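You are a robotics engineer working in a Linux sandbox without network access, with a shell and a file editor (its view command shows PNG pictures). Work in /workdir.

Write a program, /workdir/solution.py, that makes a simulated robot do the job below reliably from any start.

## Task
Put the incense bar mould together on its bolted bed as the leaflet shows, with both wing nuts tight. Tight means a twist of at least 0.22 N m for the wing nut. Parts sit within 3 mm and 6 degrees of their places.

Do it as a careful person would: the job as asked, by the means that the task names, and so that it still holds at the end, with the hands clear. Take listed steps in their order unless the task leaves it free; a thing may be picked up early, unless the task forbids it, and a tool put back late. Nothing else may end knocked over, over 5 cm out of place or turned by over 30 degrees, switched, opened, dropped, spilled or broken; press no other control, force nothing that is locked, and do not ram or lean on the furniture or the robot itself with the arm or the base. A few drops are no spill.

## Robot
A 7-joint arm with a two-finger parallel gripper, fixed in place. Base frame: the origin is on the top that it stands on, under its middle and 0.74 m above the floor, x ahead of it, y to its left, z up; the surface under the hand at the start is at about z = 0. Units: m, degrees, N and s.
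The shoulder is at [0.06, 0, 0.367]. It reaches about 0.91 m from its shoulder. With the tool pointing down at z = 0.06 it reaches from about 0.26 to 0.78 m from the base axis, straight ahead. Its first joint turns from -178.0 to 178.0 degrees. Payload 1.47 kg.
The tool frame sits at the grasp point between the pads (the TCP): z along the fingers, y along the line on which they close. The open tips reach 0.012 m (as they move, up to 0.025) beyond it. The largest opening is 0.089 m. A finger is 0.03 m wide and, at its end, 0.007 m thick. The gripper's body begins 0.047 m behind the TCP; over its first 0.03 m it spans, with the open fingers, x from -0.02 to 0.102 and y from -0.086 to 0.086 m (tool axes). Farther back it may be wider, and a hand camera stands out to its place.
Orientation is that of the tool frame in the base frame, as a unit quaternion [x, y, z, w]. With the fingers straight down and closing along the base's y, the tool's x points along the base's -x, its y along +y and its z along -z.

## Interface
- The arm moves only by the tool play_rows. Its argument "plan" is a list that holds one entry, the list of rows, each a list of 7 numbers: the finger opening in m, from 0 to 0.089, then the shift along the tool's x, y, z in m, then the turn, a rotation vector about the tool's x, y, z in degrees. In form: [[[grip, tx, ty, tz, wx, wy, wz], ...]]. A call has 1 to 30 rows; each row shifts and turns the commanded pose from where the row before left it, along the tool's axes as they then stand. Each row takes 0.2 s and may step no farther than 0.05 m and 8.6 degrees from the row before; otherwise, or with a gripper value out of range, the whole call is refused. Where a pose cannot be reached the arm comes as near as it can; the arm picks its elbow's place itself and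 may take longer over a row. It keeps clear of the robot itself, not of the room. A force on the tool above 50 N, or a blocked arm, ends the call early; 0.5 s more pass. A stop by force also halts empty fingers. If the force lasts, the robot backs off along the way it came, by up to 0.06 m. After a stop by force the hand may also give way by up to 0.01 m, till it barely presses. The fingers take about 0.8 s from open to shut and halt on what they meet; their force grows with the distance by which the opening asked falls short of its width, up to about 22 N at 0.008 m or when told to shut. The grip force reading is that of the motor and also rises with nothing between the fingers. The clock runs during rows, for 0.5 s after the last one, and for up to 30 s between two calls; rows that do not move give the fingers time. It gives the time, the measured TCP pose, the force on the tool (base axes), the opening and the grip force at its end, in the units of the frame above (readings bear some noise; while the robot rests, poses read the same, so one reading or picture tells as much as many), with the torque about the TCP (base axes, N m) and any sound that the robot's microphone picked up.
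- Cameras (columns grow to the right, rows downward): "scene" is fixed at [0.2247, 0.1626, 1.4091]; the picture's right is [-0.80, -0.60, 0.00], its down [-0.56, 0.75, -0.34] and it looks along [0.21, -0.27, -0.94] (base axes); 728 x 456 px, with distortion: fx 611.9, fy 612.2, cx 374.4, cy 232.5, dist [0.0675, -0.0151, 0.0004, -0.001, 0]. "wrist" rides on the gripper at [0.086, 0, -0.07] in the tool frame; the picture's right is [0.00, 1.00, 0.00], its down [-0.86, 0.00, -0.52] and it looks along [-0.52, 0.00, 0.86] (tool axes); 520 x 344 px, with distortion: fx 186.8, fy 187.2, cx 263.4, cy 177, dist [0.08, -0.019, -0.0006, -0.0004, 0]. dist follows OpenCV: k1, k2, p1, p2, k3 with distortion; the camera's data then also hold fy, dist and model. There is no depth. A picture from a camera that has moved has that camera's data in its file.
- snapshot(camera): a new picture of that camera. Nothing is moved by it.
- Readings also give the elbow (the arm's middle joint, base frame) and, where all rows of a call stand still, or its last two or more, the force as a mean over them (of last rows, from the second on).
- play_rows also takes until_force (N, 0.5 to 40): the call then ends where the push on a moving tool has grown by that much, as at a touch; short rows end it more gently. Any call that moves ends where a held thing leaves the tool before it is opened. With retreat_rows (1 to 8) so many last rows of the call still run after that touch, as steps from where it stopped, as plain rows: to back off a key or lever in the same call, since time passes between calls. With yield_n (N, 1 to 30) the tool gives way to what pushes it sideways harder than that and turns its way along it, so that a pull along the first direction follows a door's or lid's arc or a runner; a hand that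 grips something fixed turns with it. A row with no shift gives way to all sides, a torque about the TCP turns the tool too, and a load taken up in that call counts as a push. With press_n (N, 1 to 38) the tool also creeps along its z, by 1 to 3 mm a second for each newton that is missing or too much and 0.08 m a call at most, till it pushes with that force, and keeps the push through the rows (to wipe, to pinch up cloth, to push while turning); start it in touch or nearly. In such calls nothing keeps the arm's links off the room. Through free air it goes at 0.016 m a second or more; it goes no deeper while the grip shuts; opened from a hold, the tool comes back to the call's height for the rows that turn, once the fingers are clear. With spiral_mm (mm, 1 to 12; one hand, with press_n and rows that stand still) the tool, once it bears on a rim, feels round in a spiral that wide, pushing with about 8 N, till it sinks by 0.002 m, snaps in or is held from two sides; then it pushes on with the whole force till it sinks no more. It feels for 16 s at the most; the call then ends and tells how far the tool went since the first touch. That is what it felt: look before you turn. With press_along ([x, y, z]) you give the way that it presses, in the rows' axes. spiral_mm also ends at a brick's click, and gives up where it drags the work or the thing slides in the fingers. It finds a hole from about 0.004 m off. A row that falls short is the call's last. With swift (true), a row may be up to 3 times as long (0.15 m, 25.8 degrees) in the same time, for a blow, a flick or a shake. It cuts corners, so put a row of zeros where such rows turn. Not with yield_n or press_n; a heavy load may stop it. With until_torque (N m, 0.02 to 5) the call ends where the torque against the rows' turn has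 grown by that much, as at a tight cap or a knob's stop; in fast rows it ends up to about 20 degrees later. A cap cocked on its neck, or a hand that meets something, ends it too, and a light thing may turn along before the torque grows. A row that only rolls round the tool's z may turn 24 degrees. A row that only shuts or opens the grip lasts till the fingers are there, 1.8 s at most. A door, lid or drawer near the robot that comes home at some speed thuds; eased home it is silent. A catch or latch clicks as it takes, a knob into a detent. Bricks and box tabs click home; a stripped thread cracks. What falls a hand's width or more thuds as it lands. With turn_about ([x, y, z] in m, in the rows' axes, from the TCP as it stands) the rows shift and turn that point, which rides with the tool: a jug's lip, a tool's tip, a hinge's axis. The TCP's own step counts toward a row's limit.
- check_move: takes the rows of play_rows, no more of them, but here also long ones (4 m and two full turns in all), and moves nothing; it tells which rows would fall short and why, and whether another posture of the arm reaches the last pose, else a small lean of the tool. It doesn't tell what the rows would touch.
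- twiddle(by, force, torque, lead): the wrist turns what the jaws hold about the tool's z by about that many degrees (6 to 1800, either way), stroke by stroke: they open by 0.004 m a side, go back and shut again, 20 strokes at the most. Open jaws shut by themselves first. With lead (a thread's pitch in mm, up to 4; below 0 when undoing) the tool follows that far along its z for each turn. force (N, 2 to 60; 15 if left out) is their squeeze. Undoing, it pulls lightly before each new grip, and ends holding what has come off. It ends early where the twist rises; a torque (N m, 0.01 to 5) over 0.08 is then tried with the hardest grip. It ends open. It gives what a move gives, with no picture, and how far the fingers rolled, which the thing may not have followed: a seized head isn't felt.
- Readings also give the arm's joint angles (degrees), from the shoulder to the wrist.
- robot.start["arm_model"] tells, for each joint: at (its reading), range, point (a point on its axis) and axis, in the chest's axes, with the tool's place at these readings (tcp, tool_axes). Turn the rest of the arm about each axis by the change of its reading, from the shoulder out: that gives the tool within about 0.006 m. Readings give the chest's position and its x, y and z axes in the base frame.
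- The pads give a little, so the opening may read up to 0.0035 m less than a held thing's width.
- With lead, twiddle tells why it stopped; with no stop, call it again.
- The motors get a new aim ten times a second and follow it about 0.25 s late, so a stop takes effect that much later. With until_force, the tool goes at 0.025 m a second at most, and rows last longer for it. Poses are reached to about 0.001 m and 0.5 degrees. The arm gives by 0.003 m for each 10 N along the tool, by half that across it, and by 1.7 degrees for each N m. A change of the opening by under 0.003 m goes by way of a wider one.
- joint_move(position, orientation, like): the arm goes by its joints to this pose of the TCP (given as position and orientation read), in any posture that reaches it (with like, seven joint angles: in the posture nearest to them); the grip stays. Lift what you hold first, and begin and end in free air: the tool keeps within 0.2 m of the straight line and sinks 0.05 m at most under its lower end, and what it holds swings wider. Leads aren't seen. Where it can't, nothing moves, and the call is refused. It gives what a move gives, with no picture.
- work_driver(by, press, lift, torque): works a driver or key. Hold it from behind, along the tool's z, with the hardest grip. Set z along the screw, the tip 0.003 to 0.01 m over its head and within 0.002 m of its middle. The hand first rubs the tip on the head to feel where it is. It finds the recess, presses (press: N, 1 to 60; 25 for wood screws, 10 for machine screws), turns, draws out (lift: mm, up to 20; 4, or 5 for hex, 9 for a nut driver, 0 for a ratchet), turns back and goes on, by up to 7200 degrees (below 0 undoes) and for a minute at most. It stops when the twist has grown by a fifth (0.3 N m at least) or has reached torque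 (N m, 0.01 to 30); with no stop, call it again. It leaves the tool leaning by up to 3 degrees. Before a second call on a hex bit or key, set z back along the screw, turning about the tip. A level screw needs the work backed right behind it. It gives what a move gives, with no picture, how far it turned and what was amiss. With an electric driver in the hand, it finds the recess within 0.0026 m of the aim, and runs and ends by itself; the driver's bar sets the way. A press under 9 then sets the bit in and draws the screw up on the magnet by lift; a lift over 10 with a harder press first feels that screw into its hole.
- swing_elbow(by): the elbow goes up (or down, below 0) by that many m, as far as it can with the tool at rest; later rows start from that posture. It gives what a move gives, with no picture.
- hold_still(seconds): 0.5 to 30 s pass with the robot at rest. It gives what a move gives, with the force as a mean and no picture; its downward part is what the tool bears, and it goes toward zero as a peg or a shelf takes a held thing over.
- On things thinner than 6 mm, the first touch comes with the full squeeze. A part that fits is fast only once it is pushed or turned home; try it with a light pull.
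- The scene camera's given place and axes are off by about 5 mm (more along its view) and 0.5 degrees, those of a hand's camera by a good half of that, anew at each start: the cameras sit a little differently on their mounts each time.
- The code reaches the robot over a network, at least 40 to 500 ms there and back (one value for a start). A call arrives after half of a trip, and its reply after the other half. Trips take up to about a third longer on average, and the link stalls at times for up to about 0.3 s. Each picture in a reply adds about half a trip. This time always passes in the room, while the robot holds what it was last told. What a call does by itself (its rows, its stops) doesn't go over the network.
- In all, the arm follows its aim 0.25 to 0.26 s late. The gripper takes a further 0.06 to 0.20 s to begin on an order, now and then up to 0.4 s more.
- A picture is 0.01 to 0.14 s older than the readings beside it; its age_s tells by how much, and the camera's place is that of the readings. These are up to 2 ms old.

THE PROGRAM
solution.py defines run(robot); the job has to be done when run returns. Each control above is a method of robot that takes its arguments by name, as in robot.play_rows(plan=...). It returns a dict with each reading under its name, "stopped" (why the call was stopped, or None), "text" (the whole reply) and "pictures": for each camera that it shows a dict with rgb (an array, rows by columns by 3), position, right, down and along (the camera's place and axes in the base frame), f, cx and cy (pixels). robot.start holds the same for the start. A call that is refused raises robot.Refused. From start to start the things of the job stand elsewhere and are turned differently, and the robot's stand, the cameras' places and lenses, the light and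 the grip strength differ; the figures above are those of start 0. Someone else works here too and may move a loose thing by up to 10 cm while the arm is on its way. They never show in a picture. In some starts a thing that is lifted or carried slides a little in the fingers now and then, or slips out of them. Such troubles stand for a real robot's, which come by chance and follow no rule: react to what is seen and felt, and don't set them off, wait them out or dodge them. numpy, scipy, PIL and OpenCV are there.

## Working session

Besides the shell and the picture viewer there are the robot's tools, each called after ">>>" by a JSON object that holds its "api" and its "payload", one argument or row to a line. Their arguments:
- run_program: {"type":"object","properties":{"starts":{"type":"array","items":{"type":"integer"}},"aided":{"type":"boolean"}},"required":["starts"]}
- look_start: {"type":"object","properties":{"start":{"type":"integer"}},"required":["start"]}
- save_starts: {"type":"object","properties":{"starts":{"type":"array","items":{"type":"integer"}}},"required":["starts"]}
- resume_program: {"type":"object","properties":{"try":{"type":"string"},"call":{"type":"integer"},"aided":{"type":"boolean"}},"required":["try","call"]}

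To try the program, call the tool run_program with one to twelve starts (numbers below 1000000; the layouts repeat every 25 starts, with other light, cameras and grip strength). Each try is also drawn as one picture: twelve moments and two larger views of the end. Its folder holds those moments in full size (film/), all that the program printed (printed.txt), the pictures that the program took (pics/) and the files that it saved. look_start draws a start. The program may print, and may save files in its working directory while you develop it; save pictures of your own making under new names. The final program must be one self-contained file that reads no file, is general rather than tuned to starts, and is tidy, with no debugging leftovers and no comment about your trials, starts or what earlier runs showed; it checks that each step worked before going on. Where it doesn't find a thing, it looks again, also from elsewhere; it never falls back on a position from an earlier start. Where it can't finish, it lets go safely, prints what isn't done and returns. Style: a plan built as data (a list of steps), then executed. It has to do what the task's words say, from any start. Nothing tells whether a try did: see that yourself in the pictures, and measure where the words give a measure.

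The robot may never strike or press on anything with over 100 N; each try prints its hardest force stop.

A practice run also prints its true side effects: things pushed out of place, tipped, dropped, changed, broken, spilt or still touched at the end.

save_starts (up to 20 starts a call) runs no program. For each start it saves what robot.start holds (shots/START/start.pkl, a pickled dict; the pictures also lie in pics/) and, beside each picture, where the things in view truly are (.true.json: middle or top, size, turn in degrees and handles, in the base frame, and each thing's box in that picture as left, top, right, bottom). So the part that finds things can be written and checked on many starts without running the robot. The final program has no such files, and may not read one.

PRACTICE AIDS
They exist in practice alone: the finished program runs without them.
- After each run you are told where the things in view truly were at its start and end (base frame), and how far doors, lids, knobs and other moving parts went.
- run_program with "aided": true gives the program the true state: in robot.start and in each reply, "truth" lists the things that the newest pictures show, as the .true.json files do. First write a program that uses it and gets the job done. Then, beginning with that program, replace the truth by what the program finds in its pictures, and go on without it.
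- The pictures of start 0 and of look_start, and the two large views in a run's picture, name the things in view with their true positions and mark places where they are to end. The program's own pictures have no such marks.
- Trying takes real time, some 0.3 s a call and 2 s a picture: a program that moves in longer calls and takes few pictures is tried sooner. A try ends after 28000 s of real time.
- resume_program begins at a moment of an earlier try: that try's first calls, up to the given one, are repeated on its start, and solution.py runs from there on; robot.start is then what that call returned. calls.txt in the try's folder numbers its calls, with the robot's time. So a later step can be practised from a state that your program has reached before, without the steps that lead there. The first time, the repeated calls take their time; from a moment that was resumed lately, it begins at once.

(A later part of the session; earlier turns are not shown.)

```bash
            guess = best_of(shape, along(part.pose, 6 * MM, 1 * MM), view, screens)
            found = fit(shape, guess, [view], ON_TABLE, 5, screens)
        if found.match < 0.5 and (found.seen > 0.25 or not part.views):
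            self.bench.lose(part)
            raise Setback(f"the {shape.name} is not where it was")
        part.pose = found.pose

    def take(self, part, grasp):
        arm, shape = self.arm, part.shape
        points = apply(inv(grasp.hand), shape.skin)
        over = tip_depth(grasp.width) - points[abs(points[:, 0]) < 20 * MM, 2].min() + 5 * MM
        arm.grip = grasp.width + grasp.spare
        self.failed.append(part.pose @ grasp.hand)
        self.bench.travel(backed(part.pose @ grasp.hand, over + 0.04))
        self.check_place(part)
        arm.move(backed(part.pose @ grasp.hand, over), step=0.015, rest=1)
        self.check_place(part)
        goal = part.pose @ grasp.hand
        arm.settle(backed(goal, over))
        arm.move(backed(arm.hand, -(inv(arm.hand) @ goal)[2, 3]), step=3 * MM, until_force=5)
        if (inv(arm.hand) @ goal)[2, 3] > 3 * MM:
            raise Setback(f"the fingers met something beside the {shape.name}")
        arm.settle(goal)
        arm.set_grip(0)
        if not -3.6 * MM < arm.opening - grasp.width < 1.5 * MM or arm.opening < 1.5 * MM:
            self.bench.lose(part)
            raise Setback(f"the fingers missed the {shape.name}")
        self.failed.pop()
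        off = as_motion(inv(arm.hand) @ part.pose @ grasp.hand)
        part.held = part.gripped = motion(off * [1, 0, 1, 0, 1, 0]) @ inv(grasp.hand)
        arm.holding = arm.opening
        if arm.lift(0.018, step=0.005, until_force=15):
            self.failed.append(goal)
            self.let_go(part, grasp.spare)
            self.bench.lose(part)
            raise Setback(f"the {shape.name} is stuck")

    def let_go(self, part, spare):
        part.pose, part.held = self.arm.hand @ part.held, None
        self.arm.set_grip(self.arm.opening + spare)

    def free_place(self, part):
        """A pose of the hand in which it can put the held part down on bare table."""
        arm, bench = self.arm, self.bench
        _, lying = attitude(part.shape, part.held)
        room = ndimage.distance_transform_edt(bench.bare & (bench.relief(part) == 0)) * CELL
        places = []
        for x, y, yaw in itertools.product(np.arange(-0.3, 0.4, 0.025), np.arange(-0.25, 0.25, 0.025), range(0, 360, 20)):
            spot = apply(bench.bed, (x, y, 0)) * [1, 1, 0]
            if room[cells(spot)] > 0.025:
                T = pose(spot, yaw) @ lying
                hand = T @ inv(part.held)
                (radius, *_, spin, sideways, _, _), free = polar(hand), room[cells(apply(T, part.shape.skin))].min()
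                places.append((distance(hand, arm.hand) / 0.15 + abs(spin - polar(arm.hand)[3]) / 120 + 4 * abs(sideways)
                               + 20 * max(0.33 - radius, radius - 0.65, 0) + (max(0.05 - free, 0) / 0.012) ** 2
                               + strain(hand), hand))
        grasp, best, least = Grasp(inv(part.held), arm.opening, 12 * MM, 0), None, np.inf
        for cost, hand in sorted(places, key=lambda place: place[0]):
            if cost >= least:
                break
            cost += self.effort(raised(hand, 3 * MM), grasp, bench.clouds(hand, part))
            if cost < least:
                best, least = hand, cost
        if best is None:
            raise Setback("there is no free place on the table")
        return best

    def put_down(self, part):
        """Stands the held part on a free place, as upright as its grasp allows, and looks at it anew."""
        arm, hand = self.arm, self.free_place(part)
        self.failed.append(hand)
        self.bench.travel(raised(hand, 0.025), part)
        self.failed.pop()
        arm.lift(hand[2, 3] - arm.hand[2, 3] - 0.5 * MM, step=2 * MM, until_force=4)
        self.let_go(part, 3 * MM)
        arm.set_grip(arm.opening + 10 * MM)
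        self.bench.lose(part)
        arm.move(backed(arm.hand, 0.06), step=0.01)

    def topple(self, part):
        """Turns a wall that is held by its long edges over between the fingers, so that they hold its faces.

        With the fingers pointing a little upwards and opened a little, it tips onto the lower pad.
        """
        arm, bench = self.arm, self.bench
        relief, ways = bench.relief(part), []
        for bearing, side in itertools.product(range(-50, 51, 10), (1, -1)):
            hand = pose(SHOULDER * [1, 1, 0], azimuth(bench.bed) + bearing) @ pose((0.42, 0, 0.23), roll=180 + side * 112)
            below = relief[cells(apply(hand, skin(boxes((-110, 110, -60, 60, -330, 60)), 0.01)))]
            ways.append((below.max() + 5 * below.mean() + 0.1 * distance(hand, arm.hand) + abs(bearing) / 2000, hand))
        bench.travel(min(ways, key=lambda way: way[0])[1], part, down=False)
        x, _, inner = apply(part.held, WALL.middle) - [0, 0, WALL.size[1] / 2]
        arm.set_grip(WALL.size[2] + 6 * MM)
        arm.play([np.zeros(6)] * 3)
        arm.set_grip(0)
        part.held = part.gripped = pose((x, 0, inner + tip_depth(WALL.size[1]) - tip_depth(WALL.size[2])), roll=180)
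        arm.holding = WALL.size[1]
        if not 1.5 * MM < arm.opening < 7 * MM:
            raise Setback("the wall did not turn over")

    def relay(self, parts):
        """Moves one of these parts to a free place, on its way to standing upright there."""
        best, least = None, np.inf
        for part in parts:
            clouds, own = self.bench.clouds(part.pose, part), [apply(part.pose, part.shape.skin)]
            for grasp in sorted(any_grasps(part), key=lambda grasp: grasp.cost):
                if grasp.cost >= least:
                    break
                hand = part.pose @ grasp.hand
                if strain(hand) == np.inf or gaps(hand_solids(grasp.width + 3 * MM), hand, own).min() < 0.6 * MM:
                    continue
                cost = grasp.cost + (2 if can_topple(part.shape, grasp) else attitude(part.shape, inv(grasp.hand))[0])
                cost += self.effort(hand, grasp, clouds) if cost < least else 0
                if cost < least:
                    best, least = (part, grasp), cost
        if best is None:
            raise Setback(f"there is no way to take the {parts[0].shape.name}")
        part, grasp = best
        self.take(part, grasp)
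        if can_topple(part.shape, grasp):
            self.topple(part)
        self.put_down(part)

    def regroup(self):
        """After a setback: puts down what is still in the hand, and draws the open fingers back."""
        arm = self.arm
        for part in [part for part in self.bench.parts if part.held is not None]:
            arm.set_grip(0)
            if arm.opening > 1.5 * MM:
                arm.holding = arm.opening
                self.put_down(part)
                return
            part.pose, part.held = arm.hand @ part.held, None
            self.bench.lose(part)
        if arm.grip == 0 and arm.opening > 1.5 * MM:
            arm.set_grip(arm.opening + 6 * MM)
        arm.move(backed(arm.hand, 0.04), step=0.01, until_force=15)


# ---------------------------------------------------------------- fitting parts

PITCH = 1.25 * MM
THREAD = 8.3 * MM       # how far a nut runs down its stud
TWIST = 0.55            # N m; the reading includes some friction, so it is well over what counts as tight
NUDGES = [(0, 0), (1, 0), (-1, 0), (0, 1), (0, -1), (2, 0), (-2, 0)]


def sits(T, seat):
    return distance(T, seat) < 2.8 * MM and angle_between(T, seat) < 4


class Fitter(Handler):
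    """Puts parts in their seats."""

    def choose(self, parts, seats, grasps):
        """The best (part, grasp, seat, drop): drop is how far over the seat the fingers have to let go."""
        best, least = None, np.inf
        for part in parts:
            here, there = self.bench.clouds(part.pose, part), self.bench.clouds(seats[0], part)
            for grasp in grasps:
                hand = part.pose @ grasp.hand
                cost = grasp.cost + tilt_of(part.pose) / 12
                cost += self.effort(hand, grasp, here) if cost < least else 0
                for seat in seats if cost < least else ():
                    for drop in np.arange(0, 0.62 * part.shape.entry, 2) * MM:
                        total = cost + drop / (3 * MM) + self.effort(raised(seat @ grasp.hand, drop), grasp, there)
                        if total < least:
                            best, least = (part, grasp, seat, drop), total
                        if total < np.inf:
                            break
        return best

    def fetch(self, shape, seats, grasps):
        """Takes a part so that it can go into one of these seats; gives what choose gives, or None if one sits there.

        Parts that have fallen come first, since they may lie in the way of others.
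        """
        for _ in range(5):
            self.bench.search(shape)
            loose = self.bench.loose(shape)
            for part, seat in itertools.product(loose, seats):
                if sits(part.pose, seat):
                    part.seat = seat
                    return None
            parts = [part for part in loose if part.views] or loose
            choice = self.choose(parts, seats, grasps)
            if choice:
                self.take(*choice[:2])
                return choice
            self.relay(parts)
        raise Setback(f"the {shape.name} does not come to stand upright")

    def check_hold(self, part):
        """Fits the held part anew, since it may have slid in the fingers."""
        view = self.arm.look()
        part.held = inv(view.hand) @ fit_held(part.shape, view.hand @ part.gripped, view).pose

    def lowest(self, part, seat):
        """How far the held part's lowest point is over its seat."""
        return apply(self.arm.hand @ part.held, corners(part.shape.solids))[:, 2].min() - seat[2, 3]

    def enter(self, part, aim):
        """Brings the part over its pins, slots or studs and a little way into them; tells whether it went in.

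        Between the combs one end goes in first, is pushed home lengthwise, and then the other end follows.
        """
        arm, shape = self.arm, part.shape
        rear = -np.sign(part.held[0, 0])
        end = np.array([rear * shape.size[0] / 2, 0, 0]) * shape.slotted
        start = raised(aim, (shape.entry + 3) * MM)
        if shape.slotted:
            start = start @ pose(end - [rear * 2.5 * MM, 0, 0], pitch=rear * 5) @ pose(-end)
        arm.move(start @ inv(part.held), step=0.01, rest=1)
        self.check_hold(part)
        arm.settle(start @ inv(part.held), apply(part.held, end))
        arm.lift((shape.entry - 6) * MM - self.lowest(part, aim), step=1 * MM, until_force=3 if shape.slotted else 5)
        if self.lowest(part, aim) > (shape.entry - 4) * MM:
            return False
        if not shape.slotted:
            return True
        level = raised(aim, self.lowest(part, aim))
        for shift, pitch, guard in ((1.2, 5, {"until_force": 5}), (0.6, 0, {"until_torque": 0.15})):
            goal = level @ pose(end + [rear * shift * MM, 0, 0], pitch=rear * pitch) @ pose(-end) @ inv(part.held)
            arm.follow(line(arm.hand, goal, 1 * MM, 0.5), **guard)
        return tilt_of(arm.hand @ part.held) < 1.2

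    def lower(self, part, seat, drop, free):
        """Feels the part down to its seat, giving way to what pushes it aside; tells whether it got there."""
        arm = self.arm
        for _ in range(8):
            left, push = self.lowest(part, seat) - drop + 0.7 * MM, arm.force - free
            if left < 1.2 * MM or push[2] > 10:
                break
            side = np.where(abs(push[:2]) > 3, np.sign(push[:2]), 0) * MM
            arm.move(pose((*side, -min(left, 9 * MM))) @ arm.hand, step=3 * MM, until_force=5)
            if self.lowest(part, seat) - drop + 0.7 * MM > left - 1 * MM:
                break
        return self.lowest(part, seat) < drop + 3 * MM

    def insert(self, part, seat, drop):
        arm, shape = self.arm, part.shape
        self.bench.travel(raised(seat, shape.entry * MM + 0.016) @ inv(part.held), part)
        self.check_hold(part)
        free = arm.force
        for nudge in NUDGES:
            if self.enter(part, seat @ pose(np.r_[nudge, 0] * MM)) and self.lower(part, seat, drop, free):
                return
            arm.lift((shape.entry + 4) * MM - self.lowest(part, seat), step=0.01)
        raise Setback(f"the {shape.name} does not go in")

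    def check_seat(self, part, seat):
        """Looks at the part from two heights, and makes sure that it sits in its seat."""
        views = []
        for rise in (0.025, 0.05):
            self.arm.lift(rise, step=0.0125, rest=1)
            views.append(self.arm.look())
        found = fit(part.shape, seat, views, IN_SEAT, screens=self.bench.screens(seat, part))
        if found.match < 0.5 or not sits(found.pose, seat):
            self.bench.lose(part)
            raise Setback(f"the {part.shape.name} does not sit in its place")
        part.pose, part.seat = found.pose, seat

    def fit_part(self, shape, seat):
        seats = [self.bench.bed @ seat @ pose(yaw=yaw) for yaw in range(0, 360, shape.period)]
        choice = self.fetch(shape, seats, seating_grasps(shape))
        if choice:
            part, grasp, seat, drop = choice
            self.insert(part, seat, drop)
            if shape is COMB:   # to the outer end of its play, which leaves most room for the walls
                self.arm.move(pose(-1.3 * MM * seat[:3, 1]) @ self.arm.hand, step=0.5 * MM, until_force=5)
            self.let_go(part, grasp.spare)
            self.check_seat(part, seat)

    # wing nuts

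    def start_nut(self, part, seat):
        """Sets the held nut on its stud and starts the thread; a light pull tells that it has caught."""
        arm = self.arm
        for nudge in NUDGES:
            aim = raised(seat @ pose(np.r_[nudge, 0] * MM), (NUT.entry + 6) * MM) @ inv(part.held)
            self.bench.travel(aim, part)
            arm.settle(aim, part.held[:3, 3])
            arm.lift(-12 * MM, step=2 * MM, until_force=4)
            arm.play([[0, 0, 0, 0, 0, 15]] * 12, press_n=5)
            if arm.lift(5 * MM, step=1 * MM, until_force=5):
                return
        raise Setback("the wing nut does not catch its thread")

    def regrip(self, start):
        """Opens the fingers wider than the wings, turns back to this pose and shuts them again."""
        arm = self.arm
        arm.grip, arm.holding = 0.05, 0.0
        angle = wrap(yaw_of(inv(arm.hand) @ start) + 200) - 200
        arm.follow([arm.hand] + [start @ pose(yaw=-angle * k / 8) for k in range(7, -1, -1)], rest=1)
        if distance(arm.hand, start) > 1.2 * MM:
            arm.settle(start)
        arm.set_grip(0)
        if not 1 * MM < arm.opening < 7 * MM:
            raise Setback("the fingers missed the wings")

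    def half_turn(self, start, step):
        """Turns the hand clockwise from this pose, following the thread; tells whether the twist stopped it."""
        angles = np.arange(step, 180.1, step)
        return self.arm.follow([start @ pose((0, 0, PITCH * angle / 360), angle) for angle in angles], until_torque=0.15)

    def tighten(self):
        """Turns on by small steps; tells whether the twist has reached its mark."""
        arm = self.arm
        for count in range(14):
            arm.play([[0, 0, 0, 0, 0, 4], np.zeros(6), np.zeros(6)])
            if arm.torque[2] > TWIST:
                return True
            if count >= 2 and arm.torque[2] < 0.12:
                break
        return False

    def fit_nut(self, shape, seat):
        arm = self.arm
        seat = self.bench.bed @ seat
        seat = pose(seat[:3, 3], azimuth(seat) + 90)
        grasps = [grasp for grasp in seating_grasps(shape) if grasp.cost == 0]
        part, grasp, seat, _ = self.fetch(shape, [raised(seat, THREAD)], grasps)
        seat = raised(seat, -THREAD)
        if wrist_state(seat @ grasp.hand)[1] > 0:
            seat = seat @ pose(yaw=180)
        self.start_nut(part, seat)
        part.seat, part.held, part.pose = seat, None, seat
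        for stroke in range(1, 18):
            height = max(THREAD - PITCH * stroke / 2, 0)
            start = raised(seat, height) @ grasp.hand
            self.regrip(start)
            if self.half_turn(start, 22.5 if height > 2 * MM else 12) and self.tighten():
                break
        else:
            raise Setback("the wing nut does not come tight")
        seat = pose(seat[:3, 3], yaw_of(arm.hand))
        arm.set_grip(0.03)
        self.check_seat(part, seat)


# ---------------------------------------------------------------- the job

@dataclass
class Step:
    title: str
    action: callable
    arguments: tuple = ()


def seat_at(x, y, z, yaw=0):
    """A pose on the bed, whose origin is under its middle and whose x runs along it."""
    return pose(np.array([x, y, z]) * MM, yaw)


PLAN = [Step("find the bed and the parts", lambda fitter: fitter.bench.take_stock()),
        Step("liner", Fitter.fit_part, (LINER, seat_at(0, 0, 12))),
        Step("first end comb", Fitter.fit_part, (COMB, seat_at(95, 0, 18, 90))),
        Step("second end comb", Fitter.fit_part, (COMB, seat_at(-95, 0, 18, -90))),
        *[Step(f"wall {k}", Fitter.fit_part, (WALL, seat_at(0, y, 18))) for k, y in enumerate((-9, 9, -27, 27), 1)],
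        *[Step(f"rammer {k}", Fitter.fit_part, (RAMMER, seat_at(0, y, 18))) for k, y in enumerate((-18, 18, 0), 1)],
        Step("press bar", Fitter.fit_part, (BAR, seat_at(0, 0, 75.7, 90))),
        Step("first wing nut", Fitter.fit_nut, (NUT, seat_at(0, 56, 87.7))),
        Step("second wing nut", Fitter.fit_nut, (NUT, seat_at(0, -56, 87.7)))]
ATTEMPTS = 8


def carry_out(fitter, step):
    """Tries a step, and again after each setback; tells whether it got done."""
    for attempt in range(ATTEMPTS):
        try:
            if attempt:
                fitter.regroup()
            step.action(fitter, *step.arguments)
            return True
        except Setback as setback:
            print(f"{step.title}: {setback}")
    return False


E
cat > dev/hooks.py <<'E'
import pickle,time as _t,traceback,os,sys
LOG=open('log.txt','w',buffering=1); VIEWS=[]; NCALL=[0]; TRUTH=[None]; LOCS=[]
np.set_printoptions(precision=1,suppress=True,linewidth=200)
def say(*a): print(*a,file=LOG)
_print=print
def print(*a,**k):
    _print(*a,**k)
    if 'file' not in k: _print('PRINT #%d'%NCALL[0],*a,file=LOG)
def fm(T): 
    v=as_motion(T); return '%s %s'%(np.round(v[:3]*1000,1),np.round(np.degrees(v[3:]),1))
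class Spy:
    def __init__(s,r): s.r=r; s.start=r.start; s.Refused=r.Refused
    def __getattr__(s,n):
        def f(**k):
            o=getattr(s.r,n)(**k); NCALL[0]+=1
            if 'truth' in o: TRUTH[0]=o['truth']
            if 'position' in o:
                snd=[l for l in o['text'].split('\n') if l.split(':')[0] not in ('time_s','position','orientation','ft_force','ft_torque','width','finger_force','joint angles','elbow','chest position','chest axes',"joints allow a turn about the tool's z of") and not l.startswith('ft_')]
                rows=np.array(k['plan'][0]) if 'plan' in k else np.zeros((1,7))
                say('  #%d t%.0f %s n%d d%s r%s'%(NCALL[0],o['time_s'],n[:4],len(rows),np.round(rows[:,1:4].sum(0)*1000,1),np.round(rows[:,4:].sum(0),1)),{a:b for a,b in k.items() if a not in('plan','position','orientation','like')} or '',
                    'p',np.round(np.array(o['position'])*1000,1),'F',o['ft_force'],'T',o['ft_torque'],'w%.1f'%(o['width']*1000),'J',np.round(o['joint angles']).astype(int),*[l[:150] for l in snd])
            return o
        return f
_look=Arm.look
def look(s):
    v=_look(s); v.n=NCALL[0]; VIEWS.append((NCALL[0],v.raw.astype(np.uint8),v.given,v.focus,v.centre,v.dist,v.opening,TRUTH[0])); return v
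Arm.look=look
FITS=[]
_fit=fit
def note(who,shape,views,T,f):
    say('  fit',who,shape.name,[v.n for v in views],'m%.2f s%.2f'%(f.match,f.seen),'moved',fm(inv(T)@f.pose))
    FITS.append((who,shape.name,[v.n for v in views],T,f.pose,f.match,f.seen))
def fit(shape,T,views,*a,**k):
    f=_fit(shape,T,views,*a,**k); who=sys._getframe(1).f_code.co_name
    if who.startswith('check_'): note(who,shape,views,T,f)
    return f
_fit_held=fit_held
def fit_held(shape,T,view):
    f=_fit_held(shape,T,view); note('check_hold',shape,[view],T,f); return f
def state(bench):
    arm=bench.arm
    return dict(bed=bench.bed,fixtures={k:v[:2] for k,v in bench.fixtures.items()},bare=bench.bare,parts=[(p.shape.name,p.pose,p.seat,p.held) for p in bench.parts],err=arm.lens.error,gain=arm.lens.gain,n=NCALL[0])
_recover=Bench.recover
def recover(s,shape,point,*a):
    st=state(s); n=NCALL[0]; t=_t.process_time(); r=_recover(s,shape,point,*a)
    LOCS.append((shape.name,point,[v[0] for v in VIEWS if v[0]>n],st))
    say('recover',shape.name,np.round(point*1000),LOCS[-1][2],r,'cpu %.0f'%(_t.process_time()-t),*([fm(s.parts[-1].pose),true_of(s.parts[-1])] if r else []))
    return r
Bench.recover=recover
def trace(cls,*names):
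    for n in names:
        def mk(n,g):
            def f(s,*a,**k):
                say(n,*[x.name if isinstance(x,Shape) else x.shape.name for x in a if isinstance(x,(Shape,Part))]); t=_t.process_time()
                if n=='take': H=a[0].pose@a[1].hand; say('  at',np.round(a[0].pose[:3,3]*1000),'grasp',fm(a[1].hand),'w%.0f+%.0f'%(a[1].width*1000,a[1].spare*1000),'lean %.0f'%lean_of(H),'span/roll',np.round(np.multiply(wrist_state(H),[1000,1])))
                r=g(s,*a,**k)
                if n=='choose': say('  drop',r and r[3]*1000,'cpu %.1f'%(_t.process_time()-t))
                elif isinstance(r,(bool,np.bool_)): say('  ->',n,r)
                return r
            return f
        if hasattr(cls,n): setattr(cls,n,mk(n,getattr(cls,n)))
def dump(bench): pickle.dump((state(bench),VIEWS,FITS,LOCS),open('views.pkl','wb'))
trace(Fitter,'choose','take','insert','enter','lower','let_go','check_seat','start_nut','tighten','relay','topple','put_down','regroup','press','drag')
TN={'liner':'mould liner','wall':'mould wall'}
def true_of(part,T=None):
    T=part.pose if T is None else T
    c=apply(T,[0,0,part.shape.size[2]/2]); ts=[t for t in TRUTH[0] or [] if t['name']==TN.get(part.shape.name,part.shape.name)]
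    if not ts: return ''
    t=min(ts,key=lambda t:np.linalg.norm(t['centre']-c))
    return 'TRUE-belief %s tilt %s (belief %.1f)'%(np.round(T[:3,:3].T@(t['centre']-c)*1000,1),t.get('tilt'),tilt_of(T))
def after(name):
    g=getattr(Fitter,name)
    def f(s,part,*a):
        r=g(s,part,*a); say('   ',name,true_of(part,None if part.held is None else s.arm.hand@part.held)); return r
    setattr(Fitter,name,f)
after('check_hold'); after('check_seat')
E
cat > dev/tail1.py <<'E'
def run(robot):
    arm=Arm(Spy(robot)); bench=Bench(arm); fitter=Fitter(arm,bench)
    try:
        for k,step in enumerate(PLAN):
            say('STEP',step.title)
            if not carry_out(fitter,step): print('NOT DONE',step.title); break
            if k==0: say('STOCK',[(p.shape.name,np.round(p.pose[:3,3]*1000),round(yaw_of(p.pose))) for p in bench.parts])
        arm.lift(.05)
    except Exception: print(traceback.format_exc())
    finally: dump(bench)
E
sed -i "s/st,VV,FITS=pickle.load(open(f'\/workdir\/runs\/{d}\/views.pkl','rb')); lens/st,VV,FITS,*L=pickle.load(open(f'\/workdir\/runs\/{d}\/views.pkl','rb')); st['locs']=L[0] if L else []; lens/" dev/dv.py
./mk.sh dev/hooks.py dev/tail1.py; wc -l solution.py
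```

```text
1605 solution.py
```

```bash
cd /workdir && wc -l src/* dev/hooks.py dev/tail1.py solution.py && cat mk.sh && ls runs | tail -5
```

```text
    98 src/a_base.py
   190 src/b_shapes.py
    94 src/c_view.py
   172 src/d_fit.py
    79 src/e_bed.py
     6 src/e_locate.py
   149 src/f_arm.py
   236 src/g_bench.py
    89 src/h_grasp.py
   406 src/i_work.py
    76 dev/hooks.py
    10 dev/tail1.py
  1605 solution.py
  3210 total
#!/bin/sh
cd /workdir; cat src/[a-y]_*.py "$@" > solution.py; (cd /tmp; PYTHONPATH=$PYTHONPATH:/workdir python -B -c "import solution")
014_start4
014_start6
014_start7
014_start8
014_start9
```

```bash
cd /workdir && cat src/a_base.py src/b_shapes.py src/c_view.py
```

```text
"""Assembles the incense bar mould on its bolted bed, in the order of its leaflet.

All seeing is done with the wrist camera: known shapes are fitted to its pictures, on the
table, in the fingers and again in their seats. Poses are 4x4 matrices in metres; the
drawings of the parts and of the hand are in millimetres.
"""
import itertools
from dataclasses import dataclass, field

import cv2
import numpy as np
from scipy import ndimage
from scipy.optimize import least_squares
from scipy.spatial.transform import Rotation

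MM = 0.001
UP = np.array([0.0, 0.0, 1.0])


class Setback(Exception):
    """A step went wrong in a way that another attempt may mend."""


# ---------------------------------------------------------------- poses

def pose(xyz=(0, 0, 0), yaw=0.0, pitch=0.0, roll=0.0):
    T = np.eye(4)
    T[:3, :3] = Rotation.from_euler("ZYX", [yaw, pitch, roll], degrees=True).as_matrix()
    T[:3, 3] = xyz
    return T


def motion(v):
    """The pose for a shift v[:3] (m) and a rotation vector v[3:] (rad)."""
    T = np.eye(4)
    T[:3, :3] = Rotation.from_rotvec(v[3:6]).as_matrix()
    T[:3, 3] = v[:3]
    return T


def as_motion(T):
    return np.r_[T[:3, 3], Rotation.from_matrix(T[:3, :3]).as_rotvec()]


def inv(T):
    return np.linalg.inv(T)


def apply(T, points):
    return np.asarray(points) @ T[:3, :3].T + T[:3, 3]


def raised(T, dz):
    return pose((0, 0, dz)) @ T


def yaw_of(T):
    return np.degrees(np.arctan2(T[1, 0], T[0, 0]))


def tilt_of(T):
    """The angle between a pose's z and the upright."""
    return np.degrees(np.arccos(np.clip(T[2, 2], -1, 1)))


def wrap(angle, period=360.0):
    return (angle + period / 2) % period - period / 2


def angle_between(A, B):
    return np.degrees(np.linalg.norm(as_motion(inv(A) @ B)[3:]))


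def distance(A, B):
    return np.linalg.norm(A[:3, 3] - B[:3, 3])


def swing(a, b):
    """The shortest turn that brings the unit vector a onto b, as a rotation vector."""
    axis = np.cross(a, b)
    sine = np.linalg.norm(axis)
    return axis * np.arctan2(sine, np.dot(a, b)) / max(sine, 1e-12)


def turn(vector):
    return motion(np.r_[0, 0, 0, vector])


def backed(hand, gap):
    """The hand's pose, drawn back along its fingers."""
    return hand @ pose((0, 0, -gap))


def hand_pose(xyz, yaw, lean=0.0):
    """Fingers down, the camera's side towards yaw; a lean swings the tips to that side."""
    return pose(xyz, yaw, -lean, 180.0)


# ---------------------------------------------------------------- drawings (mm)

def boxes(*spans):
    """Boxes given as (x0, x1, y0, y1, z0, z1), as an array of low and high corners in metres."""
    return np.sort(np.array(spans, float).reshape(-1, 3, 2), axis=2).transpose(0, 2, 1) * MM


def circle(x, y, radius, z, count=12):
    """A closed line, anticlockwise from above; a negative radius makes it run the other way."""
    turns = np.sign(radius) * np.linspace(0, 2 * np.pi, count + 1)
    return np.c_[x + abs(radius) * np.cos(turns), y + abs(radius) * np.sin(turns), np.full(count + 1, z)]


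def depth_in(solids, points):
    """How far each point lies outside the nearest of these boxes; below zero inside one."""
    q = abs(points[:, None] - solids.mean(axis=1)) - (solids[:, 1] - solids[:, 0]) / 2
    return (np.linalg.norm(np.maximum(q, 0), axis=2) + np.minimum(q.max(axis=2), 0)).min(axis=1)


def blocked(solids, eye, points):
    """Whether one of the boxes stands between the eye and each point."""
    rays = points - eye
    t = (solids - eye)[None] / np.where(abs(rays) < 1e-9, 1e-9, rays)[:, None, None]
    enter, leave = t.min(axis=2).max(axis=2), t.max(axis=2).min(axis=2)
    end = 1 - 1.5 * MM / np.linalg.norm(rays, axis=1)[:, None]
    return ((enter < leave) & (leave > 0) & (enter < end)).any(axis=1)


def corners(solids):
    return np.array([np.where(pick, high, low) for low, high in solids for pick in np.ndindex(2, 2, 2)])


def skin(solids, pitch=5 * MM):
    """Points all over the surfaces of these boxes."""
    points = []
    for low, high in solids:
        axes = [np.linspace(a, b, int(np.ceil((b - a) / pitch)) + 1) for a, b in zip(low, high)]
        grid = np.stack(np.meshgrid(*axes), -1).reshape(-1, 3)
        points.append(grid[((grid == low) | (grid == high)).any(axis=1)])
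    return np.vstack(points)


def tip_depth(opening):
    """How far the fingertips reach beyond the TCP; they swing on links."""
    link = 56.7 * MM
    return 25.5 * MM - link + np.sqrt(link ** 2 - (opening / 2 - 8 * MM) ** 2)


def hand_solids(opening):
    """The fingers, their links, the gripper's body and the camera, in the tool frame."""
    w, tip = max(opening, 0.0) / 2 / MM, tip_depth(opening) / MM
    finger = [(15, w, w + 7, 15, 0), (15, w, w + 13, 42, 15), (17, w, w + 19, 60, 42),
              (20, w - np.clip(w / 3 - 3, 0, 6), w + 30, 75, 55), (20, w, w + 42, 105, 68)]
    return boxes(*[(-x, x, side * y0, side * y1, tip - z0, tip - z1)
                   for x, y0, y1, z0, z1 in finger for side in (1, -1)],
                 (-27, 27, -52, 52, -80, -47), (-42, 42, -52, 52, -290, -80), (-58, -30, -30, 30, -125, -85),
                 (76, 112, -16, 16, -108, -66), (38, 90, -12, 12, -135, -90))


SHOULDER = np.array([0.06, 0.0, 0.367])
STAND = boxes((-140, 150, -135, 220, 57, 110), (-100, 100, -100, 100, 0, 57), (-20, 140, -80, 80, 110, 430))
WIDEST = 0.089

BOLT_RADIUS = 6.5 * MM
BOLTS = np.array([(x, y, 15.0) for x in (113, -113) for y in (60.5, -60.5)]) * MM
PIN_TIPS = np.array([(x, y, 40.3) for x in (99, -99) for y in (18, -18)]) * MM
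COLLARS = np.array([(0, 56, 75), (0, -56, 75)]) * MM
PLATE = boxes((-125, 125, -72.5, 72.5, 0, 12))
POSTS = boxes(*[(x - 6, x + 6, y - 6, y + 6, 10, z) for x, y, z in BOLTS / MM],
              *[(x - 2.5, x + 2.5, y - 2.5, y + 2.5, 10, z) for x, y, z in PIN_TIPS / MM],
              *[(-7.5, 7.5, y - 7.5, y + 7.5, 10, z) for _, y, z in COLLARS / MM],
              *[(-4, 4, y - 4, y + 4, z, 97.5) for _, y, z in COLLARS / MM])
REST = boxes((-62, 62, -25, 25, -14, -1))


def rack_solids(y0, y1):
    """The rack's floor and its two rows of pegs, from y0 to y1."""
    return boxes((-65, 65, y0, y1, 0, 8), (42, 62, y0, y1, 8, 18), (-62, -42, y0, y1, 8, 18))


def oblong(x0, x1, half, z):
    """The outline of a level face from x0 to x1."""
    return [(x0, -half, z), (x1, -half, z), (x1, half, z), (x0, half, z), (x0, -half, z)]


def both_ends(*lines):
    return [np.array(line) * flip for line in lines for flip in ([1, 1, 1], [-1, -1, 1])]


def top(*lines):
    return [((0, 0, 1), line) for line in lines]


def bottom(*lines):
    return [((0, 0, -1), line[::-1]) for line in lines]


def flank(y, *right):
    """The face at this y, from the right half (x, z) of its outline, which runs upwards."""
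    line = [(x, y, z) for x, z in right] + [(-x, y, z) for x, z in right[::-1]] + [(right[0][0], y, right[0][1])]
    return [((0, np.sign(y), 0), line[::-1] if y > 0 else line)]


def flanks(half, *right):
    return flank(half, *right) + flank(-half, *right)


def comb_plan(z, slot):
    line = [(-36, -12), (36, -12), (36, 12)]
    for x in (27, 9, -9, -27):
        line += [(x + slot / 2, 12), (x + slot / 2, 4), (x - slot / 2, 4), (x - slot / 2, 12)]
    return [(x, y, z) for x, y in line + [(-36, 12), (-36, -12)]], circle(18, -4, -3.5, z), circle(-18, -4, -3.5, z)


def comb_teeth():
    tooth = np.array(flank(12, (6.5, 0), (6.5, 24), (5.2, 30))[0][1])
    return [((0, 1, 0), np.clip(tooth + (x, 0, 0), -36, 36)) for x in (-36, -18, 0, 18, 36)]


@dataclass(eq=False)
class Shape:
    """A kind of thing. Its origin is the middle of its underside, and x runs along it."""
    name: str
    paint: tuple            # colour of a face that looks up, where the table is (100, 100, 100)
    solids: np.ndarray
    faces: list             # (normal, outline); outlines run anticlockwise, seen from outside
    blocks: np.ndarray = None   # what the fingers may take it by, if not its solids
    levels: tuple = (0,)    # heights at which it may stand at first
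    period: int = 180       # the turn about z after which it looks the same
    reversible: bool = False    # whether it is the same upside down
    lax: float = 0          # the tilt from which it still falls upright
    width: float = 0        # across y, where the fingers take it to its seat
    spare: float = 0        # how much wider they open on their way
    tips: tuple = (0,)      # how far above its underside the fingertips may be then
    offsets: tuple = (0,)   # and how far along it from its middle
    entry: float = 0        # how far above its seat it meets the pins, slots or studs
    slotted: bool = False   # whether it has to go in between the two combs

    def __post_init__(self):
        points, tangents, normals = [], [], []
        for normal, line in self.faces:
            for a, b in itertools.pairwise(np.array(line, float)):
                length = np.linalg.norm(b - a)
                count = max(1, round(length / (1.2 if length < 20 else 3.0)))
                points += [a + (b - a) * (k + 0.5) / count for k in range(count)]
                tangents += [(b - a) / length] * count
                normals += [normal] * count
        self.rim, self.tangents, self.normals = np.array(points) * MM, np.array(tangents), np.array(normals, float)
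        self.inward = np.cross(self.normals, self.tangents)
        lengthwise = abs(self.tangents[:, 0]) > 0.7
        self.weight = np.ones(len(self.rim))
        for normal in np.unique(self.normals, axis=0):
            face = (self.normals == normal).all(axis=1)
            self.weight[face & ~lengthwise] = max(1.0, 0.4 * (face & lengthwise).sum() / (face & ~lengthwise).sum())
        self.blocks = self.solids if self.blocks is None else self.blocks
        self.size = np.ptp(corners(self.solids), axis=0)
        self.middle = corners(self.solids[:1]).mean(axis=0)
        self.skin = skin(self.solids, max(4 * MM, self.size[0] / 40))


LINER = Shape("liner", (185, 180, 171), boxes((-110, 110, -30, 30, 0, 6)),
              top(oblong(-110, 110, 30, 6), *both_ends(circle(99, 18, -3.5, 6), circle(99, -18, -3.5, 6))),
              levels=(14, 0), reversible=True, lax=25,
              width=60, spare=16, tips=(-1, 1.2), offsets=(36, 45, 60, -36), entry=28.5)
COMB = Shape("end comb", (72, 95, 135), boxes((-36, 36, -12, 12, 0, 30)),
             top(*comb_plan(30, 7.6)) + bottom(*comb_plan(0, 5)) + flank(-12, (36, 0), (36, 30)) + comb_teeth(),
             period=360, lax=12, width=24, spare=14, tips=(13, 19), offsets=(0, 18, -18), entry=22.5)
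WALL = Shape("wall", (175, 170, 163), boxes((-90, 90, -2, 2, 0, 30)),
             top(oblong(-89, 89, 2, 30)) + flanks(2, (90, 0), (90, 30)),
             levels=(8,), reversible=True,
             width=4, spare=10, tips=(17, 21), offsets=(0, 12, 28, 45), entry=30, slotted=True)
RAMMER = Shape("rammer", (152, 118, 78),
               boxes((-82, 82, -6.5, 6.5, 0, 22), (-24, 24, -6.5, 6.5, 22, 26), (-18, 18, -6.5, 6.5, 26, 47)),
               top(oblong(-18, 18, 6.5, 47), *both_ends([(18, -6.5, 30), *oblong(30, 82, 6.5, 22)[:4], (18, 6.5, 30)]))
               + flanks(6.5, (82, 0), (82, 22), (30, 22), (18, 30), (18, 47)) + bottom(oblong(-82, 82, 6.5, 0)),
               levels=(8, 0), width=13, spare=12, tips=(34,), entry=30, slotted=True)
BAR = Shape("press bar", (138, 65, 59), boxes((-72, 72, -15, 15, 0, 12)),
            top(oblong(-72, 72, 15, 12), *both_ends(circle(56, 0, -4.8, 12))) + flanks(15, (72, 0), (72, 12)),
            reversible=True, lax=45, width=30, spare=14, tips=(2.5,), offsets=(0, 15, -15, 30, -30), entry=22.5)
NUT = Shape("wing nut", (165, 140, 75),
            boxes((-7, 7, -7, 7, 0, 11), (9, 20, -2.1, 2.1, 6, 21), (-20, -9, -2.1, 2.1, 6, 21)),
            top(circle(0, 0, -4.45, 11.3, 16),
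                *both_ends(circle(0, 0, 8.25, 11.3, 24)[2:11], oblong(12, 17.5, 2.1, 21.3))),
            blocks=boxes((-5, 5, -8.2, 8.2, 0, 11), (-20.5, 20.5, -2.1, 2.1, 12, 20)),
            lax=12, width=4.2, spare=14, tips=(13,), entry=10.5)
LEAFLET = Shape("leaflet", (165, 160, 152),
                boxes(*[(-210, 210, 0.53 * z + 1, 0.53 * z + 3, z - 11, z) for z in range(11, 265, 11)]),
                top([(-210, 140, 264), (-210, 0, 0), (210, 0, 0), (210, 140, 264)]), period=360)


# ---------------------------------------------------------------- pictures

MOUNT = np.array([[0.0, -0.8563, -0.5165, 0.08625],
                  [1.0, 0.0, 0.0, 0.0],
                  [0.0, -0.5165, 0.8563, -0.06995],
                  [0.0, 0.0, 0.0, 1.0]])


class Lens:
    """What the wrist camera's pictures share: the error of its mount and its colour cast."""

    def __init__(self):
        self.error = np.eye(4)
        self.gain = np.ones(3, np.float32)


class View:
    """A wrist picture with the poses of the camera and of the hand."""

    def __init__(self, picture, lens, opening):
        self.lens, self.opening = lens, opening
        self.raw = np.asarray(picture["rgb"], np.float32)
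        self.size = np.array(self.raw.shape[1::-1])
        self.focus = np.array([picture["f"], picture.get("fy", picture["f"])])
        self.centre = np.array([picture["cx"], picture["cy"]])
        self.dist = np.array(picture.get("dist", np.zeros(5)), float)
        axes = np.column_stack([picture[k] for k in ("right", "down", "along")])
        self.given = np.eye(4)
        self.given[:3, :3] = Rotation.from_matrix(axes).as_matrix()
        self.given[:3, 3] = picture["position"]
        self.hand = self.given @ inv(MOUNT)

    @property
    def camera(self):
        return self.given @ self.lens.error

    @property
    def rgb(self):
        return self.raw * self.lens.gain

    def project(self, points):
        """Pixels of base-frame points; far off the picture for points out of the lens's field."""
        camera = self.camera
        q = (np.asarray(points) - camera[:3, 3]) @ camera[:3, :3]
        depth = np.maximum(q[..., 2], 1e-4)
        x, y = q[..., 0] / depth, q[..., 1] / depth
        r = x * x + y * y
        k1, k2, p1, p2, k3 = self.dist
        gain = 1 + r * (k1 + r * (k2 + r * k3))
        uv = np.stack([x * gain + 2 * p1 * x * y + p2 * (r + 2 * x * x),
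                       y * gain + 2 * p2 * x * y + p1 * (r + 2 * y * y)], -1)
        return np.where((r < 3.2)[..., None], uv * self.focus + self.centre, -1000.0)

    def on_plane(self, pixels, z):
        """Where the rays of these pixels meet the level plane at height z."""
        K = np.array([[self.focus[0], 0, self.centre[0]], [0, self.focus[1], self.centre[1]], [0, 0, 1]])
        flat = cv2.undistortPoints(np.asarray(pixels, float).reshape(-1, 1, 2), K, self.dist)
        camera = self.camera
        rays = np.c_[flat.reshape(-1, 2), np.ones(len(flat))] @ camera[:3, :3].T
        return camera[:3, 3] + rays * ((z - camera[2, 3]) / np.minimum(rays[:, 2], -1e-3))[:, None]

    def hidden(self, points):
        """Which of these points the fingers or the gripper's body hide."""
        to_hand = inv(self.hand)
        hand = hand_solids(self.opening + 3.5 * MM)[:11]
        hand[:10] += np.array([[-1.5], [1.5]]) * MM
        return blocked(hand, apply(to_hand, self.camera[:3, 3]), apply(to_hand, points))

    def in_frame(self, pixels, margin):
        return np.all((pixels > margin) & (pixels < self.size - 1 - margin), axis=-1)


def sample(image, pixels):
    """The image's values at these pixels, which may be an array of any shape."""
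    pixels = np.asarray(pixels, np.float32)
    grid = pixels.reshape(len(pixels), -1, 2)
    values = cv2.remap(image.astype(np.float32, copy=False), grid, None, cv2.INTER_LINEAR,
                       borderMode=cv2.BORDER_REPLICATE)
    return values.reshape(pixels.shape[:-1] + image.shape[2:])


def peaks(image, size, floor):
    """Pixels (column, row) of the local maxima above floor, the highest first."""
    top = (image >= cv2.dilate(image, np.ones((size, size), np.uint8))) & (image > floor)
    rows, columns = np.nonzero(top)
    order = np.argsort(-image[rows, columns])
    return np.c_[columns, rows][order]


def vertex(before, at, after):
    """Offset of a parabola's top from the middle one of three samples."""
    return np.clip(0.5 * (before - after) / np.minimum(before - 2 * at + after, -1e-9), -1, 1)
```

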